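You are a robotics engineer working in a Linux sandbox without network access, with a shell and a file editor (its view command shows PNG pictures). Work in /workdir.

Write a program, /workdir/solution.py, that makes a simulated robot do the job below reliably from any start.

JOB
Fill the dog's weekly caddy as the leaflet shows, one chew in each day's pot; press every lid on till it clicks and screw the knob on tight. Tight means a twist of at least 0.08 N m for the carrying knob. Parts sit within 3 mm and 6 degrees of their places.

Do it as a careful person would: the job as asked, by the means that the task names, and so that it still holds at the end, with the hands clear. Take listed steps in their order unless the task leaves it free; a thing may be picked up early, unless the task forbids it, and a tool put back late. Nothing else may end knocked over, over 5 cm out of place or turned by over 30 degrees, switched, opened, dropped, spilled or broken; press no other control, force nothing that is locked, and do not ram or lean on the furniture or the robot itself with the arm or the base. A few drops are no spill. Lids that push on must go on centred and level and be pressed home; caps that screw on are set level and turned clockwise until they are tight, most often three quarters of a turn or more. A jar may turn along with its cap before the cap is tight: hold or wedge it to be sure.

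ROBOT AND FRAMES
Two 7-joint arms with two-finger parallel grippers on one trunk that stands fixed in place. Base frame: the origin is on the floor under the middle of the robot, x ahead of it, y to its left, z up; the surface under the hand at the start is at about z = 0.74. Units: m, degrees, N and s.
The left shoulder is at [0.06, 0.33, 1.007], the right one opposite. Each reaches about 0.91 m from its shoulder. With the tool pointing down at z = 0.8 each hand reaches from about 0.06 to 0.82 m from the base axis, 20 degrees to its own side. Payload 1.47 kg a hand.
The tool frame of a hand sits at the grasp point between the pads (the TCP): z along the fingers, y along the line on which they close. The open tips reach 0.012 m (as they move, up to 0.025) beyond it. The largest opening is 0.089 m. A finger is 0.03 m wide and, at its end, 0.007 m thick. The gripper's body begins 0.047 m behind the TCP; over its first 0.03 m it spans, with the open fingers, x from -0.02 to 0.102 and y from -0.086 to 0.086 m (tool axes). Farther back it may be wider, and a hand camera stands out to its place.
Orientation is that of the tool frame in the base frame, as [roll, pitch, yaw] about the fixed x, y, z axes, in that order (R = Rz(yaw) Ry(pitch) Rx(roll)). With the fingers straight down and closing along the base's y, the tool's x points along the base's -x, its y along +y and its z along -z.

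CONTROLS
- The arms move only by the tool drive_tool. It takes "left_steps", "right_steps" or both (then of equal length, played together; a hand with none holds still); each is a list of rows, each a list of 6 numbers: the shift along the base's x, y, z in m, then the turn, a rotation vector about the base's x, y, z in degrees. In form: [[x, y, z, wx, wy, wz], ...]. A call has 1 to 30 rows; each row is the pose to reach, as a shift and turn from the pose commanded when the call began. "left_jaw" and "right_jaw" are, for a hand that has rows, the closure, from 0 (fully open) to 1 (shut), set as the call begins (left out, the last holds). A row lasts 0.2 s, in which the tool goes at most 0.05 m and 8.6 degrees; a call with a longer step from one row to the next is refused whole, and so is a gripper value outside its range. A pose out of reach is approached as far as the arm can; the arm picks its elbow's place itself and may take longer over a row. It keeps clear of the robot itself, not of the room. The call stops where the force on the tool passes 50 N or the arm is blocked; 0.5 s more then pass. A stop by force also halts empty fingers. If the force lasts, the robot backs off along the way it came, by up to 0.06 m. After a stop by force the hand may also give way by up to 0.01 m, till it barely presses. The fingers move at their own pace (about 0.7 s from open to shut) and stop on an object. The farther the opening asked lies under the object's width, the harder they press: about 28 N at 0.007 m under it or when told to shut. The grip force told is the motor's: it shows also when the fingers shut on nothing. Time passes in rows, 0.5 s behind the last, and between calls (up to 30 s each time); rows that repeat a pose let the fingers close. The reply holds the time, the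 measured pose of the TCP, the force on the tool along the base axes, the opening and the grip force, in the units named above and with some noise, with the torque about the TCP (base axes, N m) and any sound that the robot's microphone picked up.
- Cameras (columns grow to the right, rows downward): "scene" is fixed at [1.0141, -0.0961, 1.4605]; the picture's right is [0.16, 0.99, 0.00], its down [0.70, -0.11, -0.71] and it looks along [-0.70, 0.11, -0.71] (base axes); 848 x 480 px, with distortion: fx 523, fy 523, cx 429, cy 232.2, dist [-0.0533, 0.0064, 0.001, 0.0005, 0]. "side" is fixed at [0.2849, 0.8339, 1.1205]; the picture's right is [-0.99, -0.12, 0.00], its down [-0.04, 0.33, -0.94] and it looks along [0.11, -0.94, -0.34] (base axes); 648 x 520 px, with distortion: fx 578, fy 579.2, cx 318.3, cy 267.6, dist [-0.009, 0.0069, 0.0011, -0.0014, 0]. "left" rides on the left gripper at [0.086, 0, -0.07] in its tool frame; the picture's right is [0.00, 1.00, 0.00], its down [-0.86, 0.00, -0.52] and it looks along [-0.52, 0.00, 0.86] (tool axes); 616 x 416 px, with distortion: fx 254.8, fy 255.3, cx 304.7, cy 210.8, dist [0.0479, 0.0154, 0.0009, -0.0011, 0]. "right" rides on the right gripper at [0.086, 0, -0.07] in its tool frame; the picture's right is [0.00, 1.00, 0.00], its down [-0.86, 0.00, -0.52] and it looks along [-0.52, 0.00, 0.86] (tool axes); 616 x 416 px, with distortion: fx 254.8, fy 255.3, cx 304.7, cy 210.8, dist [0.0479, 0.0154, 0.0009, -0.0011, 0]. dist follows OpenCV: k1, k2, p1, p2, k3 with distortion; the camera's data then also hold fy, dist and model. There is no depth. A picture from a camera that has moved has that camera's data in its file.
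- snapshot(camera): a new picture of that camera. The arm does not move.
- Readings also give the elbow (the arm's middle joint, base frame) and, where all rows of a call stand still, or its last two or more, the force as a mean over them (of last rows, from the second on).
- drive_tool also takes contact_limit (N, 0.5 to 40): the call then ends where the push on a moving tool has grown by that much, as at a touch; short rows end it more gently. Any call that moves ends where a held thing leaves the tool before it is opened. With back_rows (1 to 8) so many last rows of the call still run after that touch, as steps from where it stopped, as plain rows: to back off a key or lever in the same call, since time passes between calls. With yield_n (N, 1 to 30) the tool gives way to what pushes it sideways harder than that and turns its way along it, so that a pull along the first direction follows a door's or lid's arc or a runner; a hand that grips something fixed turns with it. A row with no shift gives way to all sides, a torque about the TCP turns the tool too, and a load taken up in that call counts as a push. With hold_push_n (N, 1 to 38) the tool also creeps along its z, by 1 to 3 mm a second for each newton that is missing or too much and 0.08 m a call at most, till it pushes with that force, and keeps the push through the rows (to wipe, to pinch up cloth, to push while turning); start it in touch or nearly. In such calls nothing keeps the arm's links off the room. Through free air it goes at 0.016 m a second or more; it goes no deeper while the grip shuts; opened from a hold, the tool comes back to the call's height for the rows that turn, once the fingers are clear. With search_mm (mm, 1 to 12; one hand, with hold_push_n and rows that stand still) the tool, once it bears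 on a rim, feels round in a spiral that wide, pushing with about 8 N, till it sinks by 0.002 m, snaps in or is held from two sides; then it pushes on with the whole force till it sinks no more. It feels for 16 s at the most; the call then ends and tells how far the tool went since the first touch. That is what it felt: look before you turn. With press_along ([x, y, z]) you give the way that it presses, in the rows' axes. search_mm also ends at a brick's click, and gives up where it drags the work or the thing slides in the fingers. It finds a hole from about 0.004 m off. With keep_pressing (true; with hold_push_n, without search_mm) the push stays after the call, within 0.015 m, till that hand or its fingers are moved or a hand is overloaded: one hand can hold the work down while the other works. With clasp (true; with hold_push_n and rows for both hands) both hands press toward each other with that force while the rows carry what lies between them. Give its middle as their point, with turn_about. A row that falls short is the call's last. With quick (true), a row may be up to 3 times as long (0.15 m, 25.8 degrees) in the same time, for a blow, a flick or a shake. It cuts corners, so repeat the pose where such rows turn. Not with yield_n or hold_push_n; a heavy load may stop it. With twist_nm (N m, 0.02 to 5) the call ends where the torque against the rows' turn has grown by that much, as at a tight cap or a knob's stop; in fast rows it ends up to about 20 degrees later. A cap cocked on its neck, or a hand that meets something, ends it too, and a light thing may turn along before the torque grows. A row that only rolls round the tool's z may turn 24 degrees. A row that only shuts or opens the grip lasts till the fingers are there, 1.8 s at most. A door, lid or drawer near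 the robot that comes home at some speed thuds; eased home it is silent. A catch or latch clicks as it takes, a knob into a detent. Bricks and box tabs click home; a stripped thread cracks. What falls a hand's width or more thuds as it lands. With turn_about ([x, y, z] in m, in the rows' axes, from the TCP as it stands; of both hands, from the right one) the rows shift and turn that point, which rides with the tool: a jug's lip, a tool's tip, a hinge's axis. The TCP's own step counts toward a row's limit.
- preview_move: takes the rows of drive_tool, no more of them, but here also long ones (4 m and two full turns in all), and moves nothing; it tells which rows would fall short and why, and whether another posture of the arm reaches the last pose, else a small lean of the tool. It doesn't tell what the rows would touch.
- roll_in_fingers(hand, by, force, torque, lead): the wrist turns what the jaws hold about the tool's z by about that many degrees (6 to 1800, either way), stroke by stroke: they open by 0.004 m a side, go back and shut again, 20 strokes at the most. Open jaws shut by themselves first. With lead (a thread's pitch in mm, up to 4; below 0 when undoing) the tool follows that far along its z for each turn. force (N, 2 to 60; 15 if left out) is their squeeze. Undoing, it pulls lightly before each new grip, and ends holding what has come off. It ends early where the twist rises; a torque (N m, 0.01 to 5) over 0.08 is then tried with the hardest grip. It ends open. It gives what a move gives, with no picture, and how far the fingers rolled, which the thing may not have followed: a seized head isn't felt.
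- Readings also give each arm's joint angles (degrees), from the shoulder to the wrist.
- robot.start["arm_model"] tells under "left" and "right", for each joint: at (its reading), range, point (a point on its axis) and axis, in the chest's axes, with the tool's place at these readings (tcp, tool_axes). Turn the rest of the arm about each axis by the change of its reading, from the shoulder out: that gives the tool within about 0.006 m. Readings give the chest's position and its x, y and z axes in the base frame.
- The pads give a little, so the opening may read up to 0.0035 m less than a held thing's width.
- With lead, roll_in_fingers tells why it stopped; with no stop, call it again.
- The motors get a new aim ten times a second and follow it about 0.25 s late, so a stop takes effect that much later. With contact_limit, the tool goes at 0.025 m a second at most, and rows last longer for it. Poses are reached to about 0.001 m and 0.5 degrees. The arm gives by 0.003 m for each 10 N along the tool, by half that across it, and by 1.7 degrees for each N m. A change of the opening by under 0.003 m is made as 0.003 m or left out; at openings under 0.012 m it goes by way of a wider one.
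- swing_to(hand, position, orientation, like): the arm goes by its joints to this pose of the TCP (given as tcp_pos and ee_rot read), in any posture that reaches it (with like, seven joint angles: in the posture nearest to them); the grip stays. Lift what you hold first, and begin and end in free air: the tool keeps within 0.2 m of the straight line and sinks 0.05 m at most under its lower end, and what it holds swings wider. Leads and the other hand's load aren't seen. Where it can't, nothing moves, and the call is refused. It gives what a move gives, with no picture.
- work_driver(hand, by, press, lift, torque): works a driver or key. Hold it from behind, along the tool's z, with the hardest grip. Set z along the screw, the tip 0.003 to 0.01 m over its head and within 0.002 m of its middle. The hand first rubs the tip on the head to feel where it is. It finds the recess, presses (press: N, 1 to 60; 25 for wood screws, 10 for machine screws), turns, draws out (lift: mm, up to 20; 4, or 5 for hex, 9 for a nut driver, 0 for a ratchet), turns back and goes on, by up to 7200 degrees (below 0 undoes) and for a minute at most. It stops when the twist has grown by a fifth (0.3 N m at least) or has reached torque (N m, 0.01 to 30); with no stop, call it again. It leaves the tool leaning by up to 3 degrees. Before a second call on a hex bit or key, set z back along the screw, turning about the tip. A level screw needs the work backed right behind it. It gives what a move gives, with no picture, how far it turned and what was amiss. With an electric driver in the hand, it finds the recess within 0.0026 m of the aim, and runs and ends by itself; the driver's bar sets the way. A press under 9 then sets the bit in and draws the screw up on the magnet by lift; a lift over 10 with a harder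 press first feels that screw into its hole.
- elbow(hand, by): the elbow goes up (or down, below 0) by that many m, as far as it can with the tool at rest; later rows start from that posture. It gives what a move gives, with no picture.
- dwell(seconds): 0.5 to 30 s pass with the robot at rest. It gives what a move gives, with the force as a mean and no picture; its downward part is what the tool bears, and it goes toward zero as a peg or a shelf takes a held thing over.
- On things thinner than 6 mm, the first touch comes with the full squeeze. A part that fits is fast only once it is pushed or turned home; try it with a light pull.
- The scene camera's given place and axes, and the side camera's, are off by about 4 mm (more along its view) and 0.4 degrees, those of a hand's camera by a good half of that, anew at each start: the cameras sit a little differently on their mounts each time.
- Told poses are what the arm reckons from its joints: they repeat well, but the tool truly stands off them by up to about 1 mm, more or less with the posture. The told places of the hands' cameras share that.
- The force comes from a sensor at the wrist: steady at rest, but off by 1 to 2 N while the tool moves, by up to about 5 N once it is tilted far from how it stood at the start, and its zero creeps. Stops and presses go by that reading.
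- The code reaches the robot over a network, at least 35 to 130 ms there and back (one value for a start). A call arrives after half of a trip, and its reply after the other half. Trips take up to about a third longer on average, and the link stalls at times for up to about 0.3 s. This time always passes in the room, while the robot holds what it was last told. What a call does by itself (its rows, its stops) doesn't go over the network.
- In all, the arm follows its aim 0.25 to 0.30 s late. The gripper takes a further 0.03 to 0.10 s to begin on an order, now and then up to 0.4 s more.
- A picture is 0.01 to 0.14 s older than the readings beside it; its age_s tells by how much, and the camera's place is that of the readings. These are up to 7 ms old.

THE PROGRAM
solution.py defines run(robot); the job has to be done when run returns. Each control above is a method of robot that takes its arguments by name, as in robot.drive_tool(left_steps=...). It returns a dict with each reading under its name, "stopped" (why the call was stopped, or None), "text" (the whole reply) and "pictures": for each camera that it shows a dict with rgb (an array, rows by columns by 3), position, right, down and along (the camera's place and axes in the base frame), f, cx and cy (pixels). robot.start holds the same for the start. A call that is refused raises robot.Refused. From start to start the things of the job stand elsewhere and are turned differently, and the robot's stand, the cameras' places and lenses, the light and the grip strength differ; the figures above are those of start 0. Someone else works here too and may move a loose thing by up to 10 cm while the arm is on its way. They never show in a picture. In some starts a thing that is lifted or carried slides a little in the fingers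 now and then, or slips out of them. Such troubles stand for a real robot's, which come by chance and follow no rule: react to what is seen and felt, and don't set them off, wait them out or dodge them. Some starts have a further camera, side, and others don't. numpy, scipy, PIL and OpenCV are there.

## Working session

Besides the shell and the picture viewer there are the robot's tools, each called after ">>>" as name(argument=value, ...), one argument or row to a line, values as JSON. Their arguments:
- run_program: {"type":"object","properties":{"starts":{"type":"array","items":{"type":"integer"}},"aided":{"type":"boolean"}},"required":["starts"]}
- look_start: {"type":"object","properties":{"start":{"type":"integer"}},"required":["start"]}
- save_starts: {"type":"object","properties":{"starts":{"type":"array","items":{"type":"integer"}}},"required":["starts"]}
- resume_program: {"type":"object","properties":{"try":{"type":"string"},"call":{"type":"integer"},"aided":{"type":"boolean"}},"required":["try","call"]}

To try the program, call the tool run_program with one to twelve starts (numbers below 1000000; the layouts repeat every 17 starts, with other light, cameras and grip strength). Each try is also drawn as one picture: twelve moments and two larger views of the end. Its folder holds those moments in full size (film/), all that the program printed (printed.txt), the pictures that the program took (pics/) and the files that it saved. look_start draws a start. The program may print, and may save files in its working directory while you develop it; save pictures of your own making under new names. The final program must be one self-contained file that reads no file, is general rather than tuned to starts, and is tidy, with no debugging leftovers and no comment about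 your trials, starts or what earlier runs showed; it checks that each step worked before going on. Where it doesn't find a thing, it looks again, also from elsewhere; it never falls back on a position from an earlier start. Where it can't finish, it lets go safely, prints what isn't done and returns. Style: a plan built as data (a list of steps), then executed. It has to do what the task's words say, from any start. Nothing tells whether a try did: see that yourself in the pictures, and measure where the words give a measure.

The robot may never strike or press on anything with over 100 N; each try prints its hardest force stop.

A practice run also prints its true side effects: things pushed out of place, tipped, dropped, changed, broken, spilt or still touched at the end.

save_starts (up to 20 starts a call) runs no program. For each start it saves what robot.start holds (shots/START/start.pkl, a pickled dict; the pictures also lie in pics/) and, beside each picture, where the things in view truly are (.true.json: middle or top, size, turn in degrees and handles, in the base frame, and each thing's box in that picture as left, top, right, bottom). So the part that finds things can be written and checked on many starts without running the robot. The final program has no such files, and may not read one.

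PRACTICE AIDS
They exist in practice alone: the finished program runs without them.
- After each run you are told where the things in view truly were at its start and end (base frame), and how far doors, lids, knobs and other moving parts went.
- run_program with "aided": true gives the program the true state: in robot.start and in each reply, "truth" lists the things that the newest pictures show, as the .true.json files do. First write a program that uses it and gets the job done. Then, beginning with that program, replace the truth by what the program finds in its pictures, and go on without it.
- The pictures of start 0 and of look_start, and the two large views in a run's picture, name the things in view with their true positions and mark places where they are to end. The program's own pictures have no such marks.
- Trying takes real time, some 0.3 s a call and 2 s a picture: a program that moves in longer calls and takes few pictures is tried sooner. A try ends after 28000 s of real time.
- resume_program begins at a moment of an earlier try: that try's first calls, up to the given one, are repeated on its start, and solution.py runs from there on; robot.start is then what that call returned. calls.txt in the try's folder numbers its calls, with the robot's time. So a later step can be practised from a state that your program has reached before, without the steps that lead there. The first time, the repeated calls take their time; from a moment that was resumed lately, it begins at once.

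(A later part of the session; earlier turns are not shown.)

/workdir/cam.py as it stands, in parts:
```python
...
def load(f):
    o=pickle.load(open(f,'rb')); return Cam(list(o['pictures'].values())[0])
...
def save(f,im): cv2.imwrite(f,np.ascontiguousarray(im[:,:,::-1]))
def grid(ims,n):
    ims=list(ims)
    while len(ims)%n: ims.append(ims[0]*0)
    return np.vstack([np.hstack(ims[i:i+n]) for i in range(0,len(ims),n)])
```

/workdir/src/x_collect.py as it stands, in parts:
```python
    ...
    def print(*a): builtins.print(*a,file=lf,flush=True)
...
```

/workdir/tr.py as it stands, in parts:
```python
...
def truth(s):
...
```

```bash
cd /workdir && cat src/c_hand.py src/x_collect.py && cat lib.py ld.py t3.py cam.py tr.py
```

```text
# ---------------------------------------------------------------- the arms

FULL_OPENING = 0.0888
ARM_SPAN, WRIST_BACK, WRIST_ASIDE = 0.649, 0.247, 0.076
CAMERA_AT = np.array([0.086, 0.0, -0.07])
TRAVEL_H = 0.135


class Setback(Exception):
    """A step did not go as planned."""


def tool_rot(facing, lean=0.0):
    """Fingers down and the camera looking toward `facing`; `lean` tips it about the closing line."""
    return turn(UP, facing) @ TOOL_DOWN @ turn([0, 1, 0], lean)


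def tip_reach(opening):
    """How far the finger tips stand out beyond the TCP; the fingers ride on 55 mm links."""
    return np.sqrt(0.055 ** 2 - (opening / 2 - 0.0089) ** 2) - 0.03


def facing_of(rot):
    return heading(-(swing(rot[:, 2], -UP) @ rot)[:, 0])


class Hand:
    """One arm with its gripper and camera."""

    def __init__(self, robot, side):
        self.robot, self.side = robot, side
        self.sign = 1 if side == "left" else -1
        self.reply = robot.start
        self.shoulder = np.array(robot.start["chest position"]) + robot.start["arm_model"][side]["point"][0]
        self.mount = Pose(np.zeros(3))
        self.caddy = None
        self.sounds = []

    def read(self, name):
        return self.reply[f"{self.side}_{name}"]

    @property
    def pose(self):
        return Pose(np.array(self.read("tcp_pos"), float),
                    Rotation.from_euler("xyz", self.read("ee_rot"), degrees=True).as_matrix())

    @property
    def opening(self):
        return self.read("grip_width")

    def bearing(self, pos):
        return heading(pos - self.shoulder)

    def winding(self, pose):
        """The wrist's turn, 0 to 360; both ends have the camera on the shoulder's side."""
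        return (facing_of(pose.rot) - self.bearing(pose.pos)) % 360

    def spare_reach(self, pose):
        arm = pose.pos - WRIST_BACK * pose.axis - self.shoulder
        along = arm @ pose.axis
        return ARM_SPAN - np.hypot(along, np.linalg.norm(arm - along * pose.axis) - WRIST_ASIDE)

    def can_reach(self, pose, spare=0.012):
        return self.spare_reach(pose) > spare and 25 <= self.winding(pose) <= 335

    def within_reach(self, pose, spare=0.015):
        """The pose, drawn toward the shoulder as far as is needed to reach it."""
        inward = -level(self.bearing(pose.pos))
        for _ in range(100):
            if self.spare_reach(pose) > spare:
                break
            pose = pose.shifted(0.004 * inward)
        return pose

    def note(self, reply):
        self.reply = reply
        if reply.get("heard"):
            self.sounds.append(str(reply["heard"]))
        return reply["stopped"]

    def drive(self, rows, opening=None, **limits):
        """Plays rows that count from the pose last commanded; returns why they stopped, if they did."""
        order = {f"{self.side}_steps": [[float(v) for v in row] for row in rows]}
        if opening is not None:
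            order[f"{self.side}_jaw"] = float(np.clip(1 - opening / FULL_OPENING, 0, 1))
        return self.note(self.robot.drive_tool(**order, **limits))

    def shift(self, by, step=0.03, rest=0, **options):
        count = max(1, int(np.ceil(np.linalg.norm(by) / step)))
        return self.drive([np.r_[by * min(1, (i + 1) / count), 0, 0, 0] for i in range(count + rest)], **options)

    def set_opening(self, opening):
        self.drive([np.zeros(6)] * 3, opening)

    def path(self, goals, step):
        """Poses through the goals, a row apart, turning the way that the wrist's range allows."""
        start, poses = self.pose, []
        joint = 180 + self.sign * self.read("joint angles")[6]
        wound = joint + wrap(self.winding(start) - joint)
        for goal in goals:
            spin = self.winding(goal) - wound + wrap(self.bearing(goal.pos) - self.bearing(start.pos))
            tilts = [Rotation.from_matrix(swing(-UP, p.axis)).as_rotvec(degrees=True) for p in (start, goal)]
            count = int(np.ceil(max(1, np.linalg.norm(goal.pos - start.pos) / step,
                                    np.hypot(spin, 1.3 * np.linalg.norm(tilts[1] - tilts[0])) / 7.5)))
            for t in np.arange(1, count + 1) / count:
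                rot = turn((1 - t) * tilts[0] + t * tilts[1], 1) @ tool_rot(facing_of(start.rot) + t * spin)
                poses.append(Pose((1 - t) * start.pos + t * goal.pos, rot))
            start, wound = goal, self.winding(goal)
        return poses

    def move(self, *goals, step=0.04, rest=1, **options):
        """Goes through the goals; returns why it stopped, if it did."""
        start = self.pose
        poses = self.path(goals, step)
        poses += poses[-1:] * rest
        for first in range(0, len(poses), 22):
            part = poses[first:first + 22]
            stopped = self.drive([np.r_[p.pos - start.pos, Rotation.from_matrix(p.rot @ start.rot.T)
                                        .as_rotvec(degrees=True)] for p in part], **options)
            if stopped:
                return stopped
            start = part[-1]
        return None

    def go(self, *goals, **options):
        """A move through free air that has to arrive."""
        for _ in range(2):
            stopped = self.move(*goals, **options)
            if stopped:
                raise Setback(f"the {self.side} hand was {stopped}")
            miss = goals[-1].inverse() @ self.pose
            if np.linalg.norm(miss.pos) < 0.0025 and Rotation.from_matrix(miss.rot).magnitude() < np.radians(2):
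                return
            goals = goals[-1:]
        raise Setback(f"the {self.side} hand fell short by {np.linalg.norm(miss.pos):.3f} m")

    def travel(self, goal, **options):
        """Up, across above the caddy, and down to the goal."""
        here, clear = self.pose, TABLE_Z + TRAVEL_H
        over = [self.within_reach(p.at_height(clear), 0.005) for p in (here, goal) if p.pos[2] < clear - 0.005]
        self.go(*over, goal, **options)

    def camera_over(self, point, height, facing, ahead=0.3):
        """A pose with the camera `height` above the point and `ahead` times that before it."""
        rot = tool_rot(facing)
        return self.within_reach(Pose(point + height * (UP - ahead * level(facing)) - rot @ CAMERA_AT, rot))

    def inward(self, point, winding=90):
        """The facing that has the camera on the side of the robot's middle."""
        return self.bearing(point) + self.sign * winding

    @property
    def home(self):
        spot = np.array([0.34, self.sign * 0.44, TABLE_Z + 0.25])
        return Pose(spot, tool_rot(self.inward(spot)))

    def park(self):
        if np.linalg.norm(self.pose.pos - self.home.pos) > 0.02:
            self.travel(self.home, step=0.048)

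    def straighten(self):
        """Swings to the parking place with the elbow upright and the wrist well within its range."""
        home = self.home
        like = [float(-self.sign * self.bearing(home.pos)), -35, 0, 135, 0, 80, -90]
        angles = Rotation.from_matrix(home.rot).as_euler("xyz", degrees=True)
        self.note(self.robot.swing_to(hand=self.side, position=home.pos.tolist(),
                                      orientation=angles.tolist(), like=like))

    def look(self):
        return View(self.robot.snapshot(camera=self.side)["pictures"][self.side], self.mount)

def run(robot):
    import pickle,builtins
    lf=open('log.txt','w')
    def print(*a): builtins.print(*a,file=lf,flush=True)
    hands=[Hand(robot,s) for s in ('left','right')]
    caddy=spot_caddy([View(p) for p in robot.start['pictures'].values()])
    out=[]
    def look(h,tag):
        p=dict(robot.snapshot(camera=h.side)['pictures'][h.side]); out.append(dict(tag=tag,side=h.side,pic=p,tcp=h.read('tcp_pos'),rot=h.read('ee_rot'),w=h.opening))
        print(tag,h.side,h.reply['time'],h.read('tcp_pos'),h.read('joint angles'),round(h.winding(h.pose)),round(h.spare_reach(h.pose),3))
    for h in hands:
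        h.straighten(); print(h.reply['time'],h.read('joint angles'))
    things=robot.start['truth']
    for h in hands:
        c=caddy.pos+RIM_H*UP
        try:
            for w,hh in ((230,0.17),(150,0.15),(70,0.16)):
                h.travel(h.camera_over(c,hh,h.inward(c,w),0.25)); look(h,'cal')
            for dy in (0.02,0.24):
                p=caddy.apply([BOARD_SHIFT,h.sign*dy,BOARD_H])
                h.travel(h.camera_over(p,0.27,h.sign*90,0)); look(h,'survey')
            mine=[t for t in things if 'caddy' not in t['name'] and (t['centre'][1]-caddy.pos[1])*h.sign>0]
            odd=[t for t in mine if t['centre'][2]<0.7575 or 'knob' in t['name']]
            rest=[t for t in mine if t not in odd]
            for t in odd[:3]+rest[:1]:
                c=np.array(t['centre']); f=h.inward(c,60)
                h.travel(h.camera_over(c,0.15,f,0.1)); look(h,('close',t))
                h.go(h.within_reach(Pose(c+0.06*UP,tool_rot(f))),opening=0.065); look(h,('hover',t))
            h.travel(h.pose.at_height(0.88),opening=0.089)
        except Setback as e: print('SETBACK',e,h.reply['text'])
        h.park()
    pickle.dump(out,open('data.pkl','wb'))
from ld import *
import time
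for f in ('a_base','b_fit','b_parts','c_hand'): exec(compile(open(f'/workdir/src/{f}.py').read(),f,'exec'))
def toolof(v):
    Rc=np.array([[0,1,0],[-0.8572,0,-0.5149],[-0.5149,0,0.8572]]).T
    return v.told@Pose(CAMERA_AT,Rotation.from_matrix(Rc).as_matrix()).inverse()
import sys,pickle,glob; sys.path.insert(0,'/workdir/src')
import numpy as np, cv2
from tr import truth
from cam import save,grid
def sets():
    for f in sorted(glob.glob('/workdir/runs/*/data.pkl')):
        yield int(f.split('start')[1].split('/')[0]),pickle.load(open(f,'rb'))
def draw(view,edges,pose,box=None,k=3):
    im=cv2.resize(np.clip(view.rgb,0,255).astype(np.uint8),None,fx=k,fy=k,interpolation=cv2.INTER_CUBIC)
    allp=[]
    for e in edges:
        if e.view is not view or not len(e.points): continue
        p=view.project(pose.apply(e.points)); allp.append(p)
        for a,b,c in zip(p,e.found,e.clear):
            cv2.circle(im,tuple(int(v) for v in np.round((a+.5)*k-.5)),1,(0,255,255),-1)
            if c: cv2.circle(im,tuple(int(v) for v in np.round((b+.5)*k-.5)),1,(255,0,255),-1)
    if box:
        c=np.concatenate(allp).mean(0)*k if allp else view.project(pose.pos)*k
        im=cv2.getRectSubPix(im,(box,box),(float(np.clip(c[0],0,616*k)),float(np.clip(c[1],0,416*k))))
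    return im
from lib import *
seats=pickle.load(open('seats.pkl','rb')); crops=[]
for s,d in sets():
    cc,th=truth(s); got={}; false=[]
    prev=None
    for x in d:
        if x['tag']=='cal': continue
        a=seats[s,x['side']]; seat,c=Pose(*a[:2]),Pose(*a[2:])
        v=View(x['pic'],seat); hide_fingers(v,toolof(v),x['w']); measure_tones(v,c,np.array([75,80,80]))
        ps=spot_parts(v,c)
        for p in ps:
            m=[(flat_distance(p.pose.pos,t['centre']),i) for i,t in enumerate(th) if p.kind.name in t['name']]; dd,i=min(m)
            if dd<0.015:
                if x['tag']=='survey' and p.score>got.get(i,(0,))[0]: got[i]=(p.score,dd)
            else: false.append((x['tag'] if x['tag']=='survey' else 'c',p.kind.name,np.round(board_of(c).local(p.pose.pos)[:2],3).tolist(),round(float(p.score),2)))
        if x['tag'][0]=='close': prev=v,ps
        if x['tag'][0]=='hover':
            t=x['tag'][1]; m=[p for p in prev[1] if p.kind.name in t['name'] and flat_distance(p.pose.pos,t['centre'])<0.02]
            if not m: print('  MISSED',t['name']); continue
            t0=time.time(); pose,q=locate([prev[0],v],m[0],c)
            print('  ',t['name'][:9],np.round((pose.pos-t['centre'])*1000,1),'tilt',round(angle_between(pose.axis,UP),1),t['tilt'],'yaw',round(wrap(heading(pose.rot[:,0])-t['yaw'],90),1) if 'chew' in t['name'] else '','q',round(q,2),'t',round(time.time()-t0,1))
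            if q<0.85 or 'knob' in t['name']: crops+=[draw(w,[outline_edges(w,m[0].kind,pose,3)],pose,300,2.5) for w in (prev[0],v)]
    print(s,'missing',[th[i]['name'] for i in range(len(th)) if i not in got],'min score',round(float(min(g[0] for g in got.values())),2),'max err',round(max(g[1] for g in got.values()),4),'false',false)
save('v/a.png',grid(crops[:24],6))
import numpy as np, cv2, pickle, json
class Cam:
    def __init__(s,p):
        s.rgb=p.get('rgb'); s.pos=np.array(p['position'],float)
        R=np.array([p['right'],p['down'],p['along']],float)
        u,_,v=np.linalg.svd(R); s.R=u@v
        s.K=np.array([[p['f'],0,p['cx']],[0,p.get('fy',p['f']),p['cy']],[0,0,1]]); s.d=np.array(p.get('dist',np.zeros(5)),float)
    def proj(s,P):
        P=np.asarray(P,float); q=(P-s.pos)@s.R.T; z=np.maximum(q[...,2],1e-3)
        x,y=q[...,0]/z,q[...,1]/z; r2=x*x+y*y; k1,k2,p1,p2,k3=s.d
        g=1+r2*(k1+r2*(k2+r2*k3))
        return np.stack([s.K[0,0]*(x*g+2*p1*x*y+p2*(r2+2*x*x))+s.K[0,2], s.K[1,1]*(y*g+p1*(r2+2*y*y)+2*p2*x*y)+s.K[1,2]],-1)
    def ray(s,uv):
        uv=np.asarray(uv,float); n=cv2.undistortPointsIter(uv.reshape(-1,1,2),s.K,s.d,None,None,(3,30,1e-9)).reshape(-1,2)
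        return (np.c_[n,np.ones(len(n))]@s.R).reshape(uv.shape[:-1]+(3,))
    def atz(s,uv,z):
        r=s.ray(uv); return s.pos+r*((z-s.pos[2])/r[...,2])[...,None]
    def warp(s,P):
        uv=s.proj(P).astype(np.float32); return cv2.remap(s.rgb,uv[...,0],uv[...,1],cv2.INTER_CUBIC)
    def top(s,c,half,z,res):
        g=np.arange(-half,half,res); X,Y=np.meshgrid(c[0]-g,c[1]-g,indexing='ij')
        return s.warp(np.stack([X,Y,np.full_like(X,z)],-1))
def load(f):
    o=pickle.load(open(f,'rb')); return Cam(list(o['pictures'].values())[0])
def loadpic(f):
    j=json.load(open(f[:-4]+'.json')); j['rgb']=cv2.imread(f)[:,:,::-1].copy(); return Cam(j)
def tri(cams,uvs):
    A=np.zeros((3,3));b=np.zeros(3)
    for c,uv in zip(cams,uvs):
        r=c.ray(np.array(uv,float)); r/=np.linalg.norm(r); M=np.eye(3)-np.outer(r,r); A+=M; b+=M@c.pos
    return np.linalg.solve(A,b)
def save(f,im): cv2.imwrite(f,np.ascontiguousarray(im[:,:,::-1]))
def grid(ims,n):
    ims=list(ims)
    while len(ims)%n: ims.append(ims[0]*0)
    return np.vstack([np.hstack(ims[i:i+n]) for i in range(0,len(ims),n)])
import json,numpy as np
def truth(s):
    d={}
    for k in ('scene','side','left','right'):
        try: th=json.load(open(f'/workdir/shots/{s%17}/pics/000_{k}.true.json'))['things']
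        except: continue
        for t in th: d[(t['name'],tuple(t['centre']))]=t
    th=list(d.values())
    c=[t for t in th if 'caddy' in t['name']][0]; cc=np.array(c['centre'])
    if 'board' in c['name']: cc[0]+=0.04
    return cc[:2],[t for t in th if 'caddy' not in t['name']]
```

```bash
cd /workdir && time python3 t3.py 2>&1 | cut -c1-330; python3 -c "
from tr import *
for s in range(17):
    cc,th=truth(s)
    print(s,np.round(cc,3),len(th),[(t['name'][:5],np.round(np.array(t['centre'])-[cc[0]-0.04,cc[1],0],3).tolist(),t['tilt']) for t in th if t['tilt']>3 or (abs(t['centre'][0]-cc[0]+0.04)>0.16) or abs(t['centre'][1]-cc[1])>0.32])
"
```

```text
   probiotic [ 0.5  1.1 -0.4] tilt 11.5 90 yaw -8.3 q 0.87 t 0.3
   window li [0.6 0.5 1.1] tilt 14.4 24 yaw  q 1.0 t 0.3
   carrying  [-0.1  0.3 -2.7] tilt 3.1 0 yaw  q 0.73 t 0.5
   joint che [ 1.1  2.6 -3.1] tilt 18.8 0 yaw -0.6 q 0.67 t 0.4
   window li [ 0.2  0.8 -0.3] tilt 31.7 33 yaw  q 1.0 t 0.2
   joint che [ 0.1 -0.3 -1.8] tilt 10.8 0 yaw 0.5 q 0.76 t 0.3
1 missing [] min score 0.79 max err 0.0038 false [('survey', 'joint chew', [-0.209, 0.418], 0.33), ('survey', 'knob', [-0.209, -0.2], 0.32), ('survey', 'knob', [-0.209, -0.145], 0.3), ('survey', 'knob', [-0.209, -0.011], 0.43), ('survey', 'knob', [-0.207, -0.081], 0.31), ('survey', 'joint chew', [-0.209, -0.39], 0.42), ('survey'
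   carrying  [ 4.3 -5.7 -1.5] tilt 0.0 73 yaw  q 0.11 t 0.7
   joint che [ 1.5  0.7 -2.1] tilt 13.2 0 yaw -0.1 q 0.79 t 0.3
   window li [ 0.7 -0.7 -0. ] tilt 29.6 27 yaw  q 0.92 t 0.2
   window li [ 0.7 -1.3 -0.8] tilt 0.0 0 yaw  q 0.66 t 0.3
2 missing [] min score 0.68 max err 0.0075 false [('survey', 'knob', [-0.209, 0.039], 0.52), ('survey', 'joint chew', [-0.207, 0.363], 0.33), ('c', 'knob', [0.062, 0.2], 0.34), ('survey', 'joint chew', [-0.207, -0.12], 0.52), ('survey', 'joint chew', [-0.203, -0.195], 0.36), ('survey', 'knob', [-0.209, -0.012], 0.56), ('survey',
   joint che [-0.8  0.3 -1.3] tilt 11.7 0 yaw -1.0 q 0.67 t 0.4
   probiotic [-1.2 -0.3  0.2] tilt 0.0 0 yaw 0.2 q 0.8 t 0.3
   carrying  [ 0.6 -1.1 -3.1] tilt 1.5 0 yaw  q 0.72 t 0.5
   joint che [ 1.  -1.2 -2.1] tilt 8.1 0 yaw -0.7 q 0.86 t 0.3
10 missing [] min score 0.74 max err 0.0052 false [('survey', 'joint chew', [-0.209, 0.043], 0.51), ('survey', 'knob', [-0.207, 0.009], 0.7), ('survey', 'joint chew', [-0.207, 0.242], 0.5), ('survey', 'joint chew', [-0.207, 0.367], 0.32), ('survey', 'joint chew', [-0.209, -0.231], 0.37), ('survey', 'joint chew', [-0.207, -0.198]
   joint che [ 0.9  2.3 -3.4] tilt 19.3 90 yaw 5.1 q 0.56 t 0.4
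   carrying  [-1.7  0.6 -0.8] tilt 0.0 0 yaw  q 0.69 t 0.4
   probiotic [-1.2  1.2  0.2] tilt 0.0 0 yaw 0.1 q 1.0 t 0.1
   window li [0.2 1.2 1. ] tilt 20.9 22 yaw  q 0.84 t 0.3
   probiotic [0.1 0.5 0.2] tilt 0.0 0 yaw -0.3 q 0.95 t 0.1
13 missing [] min score 0.8 max err 0.0039 false [('survey', 'knob', [-0.209, 0.07], 0.58), ('survey', 'knob', [-0.199, 0.02], 0.31), ('survey', 'knob', [-0.205, 0.221], 0.66), ('survey', 'joint chew', [-0.209, -0.231], 0.35), ('survey', 'joint chew', [-0.207, -0.191], 0.45), ('survey', 'joint chew', [-0.207, -0.124], 0.49), ('s
   probiotic [-1.4 -0.   0.2] tilt 0.0 0 yaw -0.4 q 1.0 t 0.1
   window li [-0.2  0.7  1.4] tilt 21.0 24 yaw  q 0.96 t 0.2
   window li [-0.8  0.2 -0.3] tilt 21.6 23 yaw  q 1.0 t 0.3
   window li [-0.6 -0.3 -0.2] tilt 22.8 25 yaw  q 0.99 t 0.2
   joint che [-0.5 -0.4  0.2] tilt 0.0 0 yaw 2.4 q 0.0 t 0.2
15 missing [] min score 0.75 max err 0.0035 false [('survey', 'knob', [-0.209, 0.079], 0.62), ('survey', 'knob', [-0.209, 0.223], 0.42), ('survey', 'joint chew', [-0.209, -0.185], 0.46), ('survey', 'joint chew', [-0.207, -0.11], 0.46), ('survey', 'lid', [-0.124, -0.312], 0.3), ('survey', 'joint chew', [-0.209, -0.313], 0.5), ('s
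   carrying  [ 0.   0.4 -2.6] tilt 3.2 0 yaw  q 0.75 t 0.5
   probiotic [-0.3  0.8  0.2] tilt 0.0 0 yaw -0.5 q 0.95 t 0.1
   window li [ 0.   0.9 -0. ] tilt 32.8 34 yaw  q 0.97 t 0.2
   window li [0.4 1.2 0.7] tilt 23.9 25 yaw  q 0.9 t 0.2
   joint che [ 0.6  0.5 -2.1] tilt 9.8 0 yaw -0.3 q 0.92 t 0.2
16 missing [] min score 0.65 max err 0.0025 false [('survey', 'knob', [-0.209, 0.018], 0.64), ('survey', 'joint chew', [-0.209, -0.12], 0.51), ('survey', 'salmon chew', [-0.209, -0.087], 0.44), ('survey', 'knob', [-0.209, -0.01], 0.76), ('survey', 'joint chew', [-0.209, -0.324], 0.5), ('c', 'knob', [-0.044, -0.234], 0.32), ('c',
   joint che [ 0.8 -0.4  0.5] tilt 0.0 90 yaw 5.7 q 0.32 t 0.4
   carrying  [ 0.7  0.8 -0.5] tilt 0.0 0 yaw  q 0.23 t 0.5
   joint che [ 0.6  1.9 -2.1] tilt 13.7 0 yaw 0.7 q 0.82 t 0.3
   window li [0.4 0.4 0.3] tilt 26.6 27 yaw  q 0.89 t 0.3
   window li [-0.   1.1  0.1] tilt 26.2 26 yaw  q 1.0 t 0.2
   joint che [ 1.3  0.7 -1.2] tilt 8.4 0 yaw 1.1 q 0.82 t 0.3
4 missing [] min score 0.66 max err 0.0037 false [('survey', 'joint chew', [-0.209, 0.238], 0.58), ('c', 'joint chew', [-0.184, 0.018], 0.36), ('survey', 'joint chew', [-0.209, -0.189], 0.48), ('survey', 'joint chew', [-0.209, -0.124], 0.5), ('survey', 'knob', [-0.209, -0.016], 0.51), ('survey', 'joint chew', [-0.209, -0.392], 0
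   probiotic [ 0.1 -1.  -0.8] tilt 12.0 90 yaw 0.6 q 0.9 t 0.2
   carrying  [-0.8 -1.4 -0.8] tilt 0.0 0 yaw  q 0.54 t 0.5
   joint che [ 0.2 -0.2 -1.8] tilt 9.9 0 yaw 0.2 q 0.71 t 0.3
   joint che [ 1.8 -0.9 -1.9] tilt 13.8 180 yaw -0.4 q 0.52 t 0.4
   salmon ch [-0.   0.2  1.5] tilt 4.6 0 yaw -0.2 q 0.98 t 0.2
6 missing [] min score 0.62 max err 0.0041 false [('survey', 'knob', [-0.208, 0.033], 0.53), ('survey', 'knob', [0.03, 0.25], 0.3), ('survey', 'joint chew', [-0.207, 0.238], 0.58), ('survey', 'joint chew', [-0.207, 0.47], 0.32), ('survey', 'joint chew', [-0.209, -0.185], 0.48), ('survey', 'joint chew', [-0.205, -0.229], 0.38), (
0 [0.495 0.03 ] 15 [('salmo', [-0.175, -0.038, 0.749], 0), ('windo', [-0.166, 0.018, 0.755], 28), ('windo', [-0.167, -0.129, 0.755], 27)]
1 [ 0.445 -0.07 ] 15 [('probi', [-0.069, 0.348, 0.748], 90), ('windo', [-0.169, 0.133, 0.755], 24), ('windo', [0.011, -0.323, 0.757], 33)]
2 [ 0.495 -0.02 ] 15 [('windo', [-0.167, -0.198, 0.755], 27), ('carry', [-0.095, 0.421, 0.756], 73)]
3 [ 0.495 -0.12 ] 15 [('probi', [-0.174, -0.104, 0.748], 90), ('windo', [-0.1, -0.326, 0.756], 28), ('windo', [-0.029, -0.332, 0.754], 21)]
4 [0.595 0.03 ] 15 [('joint', [-0.004, 0.347, 0.748], 90), ('windo', [-0.163, -0.302, 0.755], 27), ('windo', [-0.168, -0.053, 0.755], 26), ('carry', [-0.174, 0.021, 0.755], 0)]
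5 [ 0.495 -0.12 ] 15 [('windo', [-0.164, 0.064, 0.757], 32), ('windo', [0.05, -0.324, 0.757], 32), ('windo', [-0.165, -0.205, 0.756], 29)]
6 [ 0.645 -0.02 ] 15 [('joint', [-0.192, -0.115, 0.748], 180), ('probi', [-0.012, 0.346, 0.748], 90)]
7 [ 0.595 -0.12 ] 15 [('windo', [-0.172, -0.086, 0.754], 22)]
8 [ 0.545 -0.12 ] 15 [('probi', [-0.186, 0.278, 0.748], 90), ('joint', [-0.186, -0.137, 0.748], 90)]
9 [ 0.545 -0.02 ] 15 [('windo', [-0.168, -0.3, 0.755], 25)]
10 [0.595 0.08 ] 15 [('joint', [-0.049, 0.335, 0.749], 0)]
11 [ 0.495 -0.02 ] 15 [('joint', [-0.174, 0.312, 0.749], 0), ('windo', [-0.169, -0.187, 0.755], 25)]
12 [0.595 0.03 ] 15 [('windo', [-0.031, -0.33, 0.754], 24), ('carry', [-0.174, -0.045, 0.755], 0)]
13 [ 0.595 -0.12 ] 15 [('joint', [-0.013, 0.346, 0.748], 90), ('windo', [-0.173, -0.17, 0.753], 22)]
14 [0.595 0.03 ] 15 [('joint', [-0.182, 0.021, 0.748], 90), ('probi', [-0.041, 0.337, 0.748], 90)]
15 [ 0.545 -0.12 ] 15 [('windo', [-0.17, -0.226, 0.754], 24), ('windo', [0.005, -0.331, 0.754], 23), ('windo', [-0.15, -0.315, 0.755], 25)]
16 [0.595 0.03 ] 15 [('windo', [-0.164, -0.254, 0.757], 34), ('windo', [0.021, -0.329, 0.754], 25)]
real	0m43.723s
user	0m40.848s
sys	0m2.136s
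```

View /workdir/start0/pics/000_scene.png

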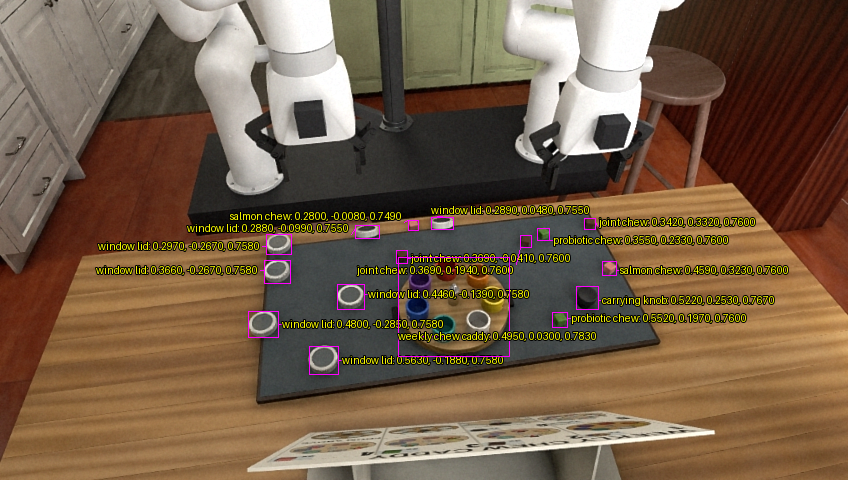

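View /workdir/v/a.png

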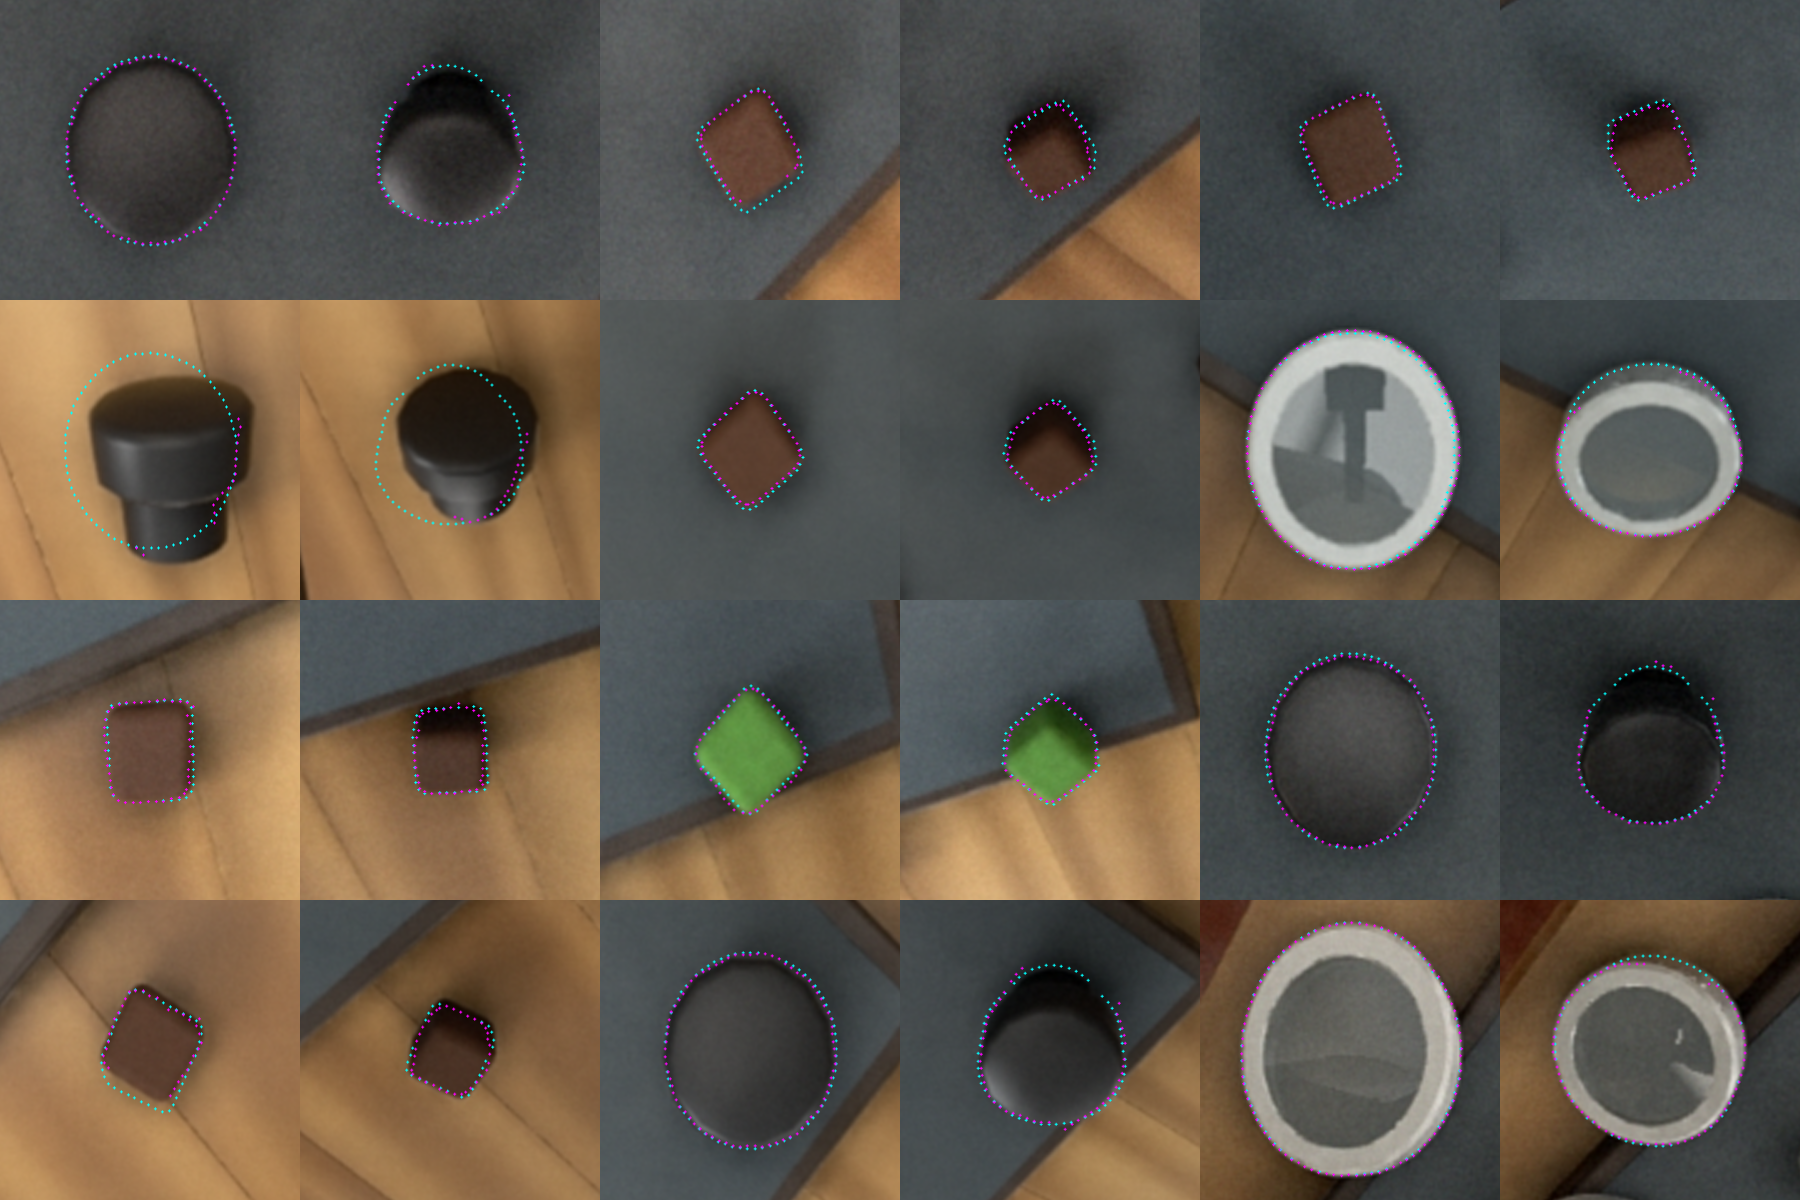

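```bash
cd /workdir && ls runs/003_start0 && python3 -c "
from cam import *
ims=[]
for n in ('held0','held1','lid6','lid5','lidon6','knobheld'):
    c=load(f'runs/003_start0/{n}.pkl'); ims.append(cv2.resize(c.rgb[60:400,130:480],None,fx=1.7,fy=1.7,interpolation=cv2.INTER_CUBIC))
save('v/a.png',grid(ims,3))
"; grep -rn -i "preview" runs/*/calls.txt | head -5; grep -h -i -A3 "preview\|fall short\|reach" runs/002_start0/printed.txt | head -20
```

```text
calls.txt
chews.pkl
chews.png
film
film.png
held0.pkl
held0.png
held1.pkl
held1.png
knobend.pkl
knobend.png
knobheld.pkl
knobheld.png
knobtouch.pkl
knobtouch.png
lid5.pkl
lid5.png
lid6.pkl
lid6.png
lidon5.pkl
lidon5.png
lidon6.pkl
lidon6.png
lidsafter.pkl
lidsafter.png
pics
printed.txt
solution.py
```

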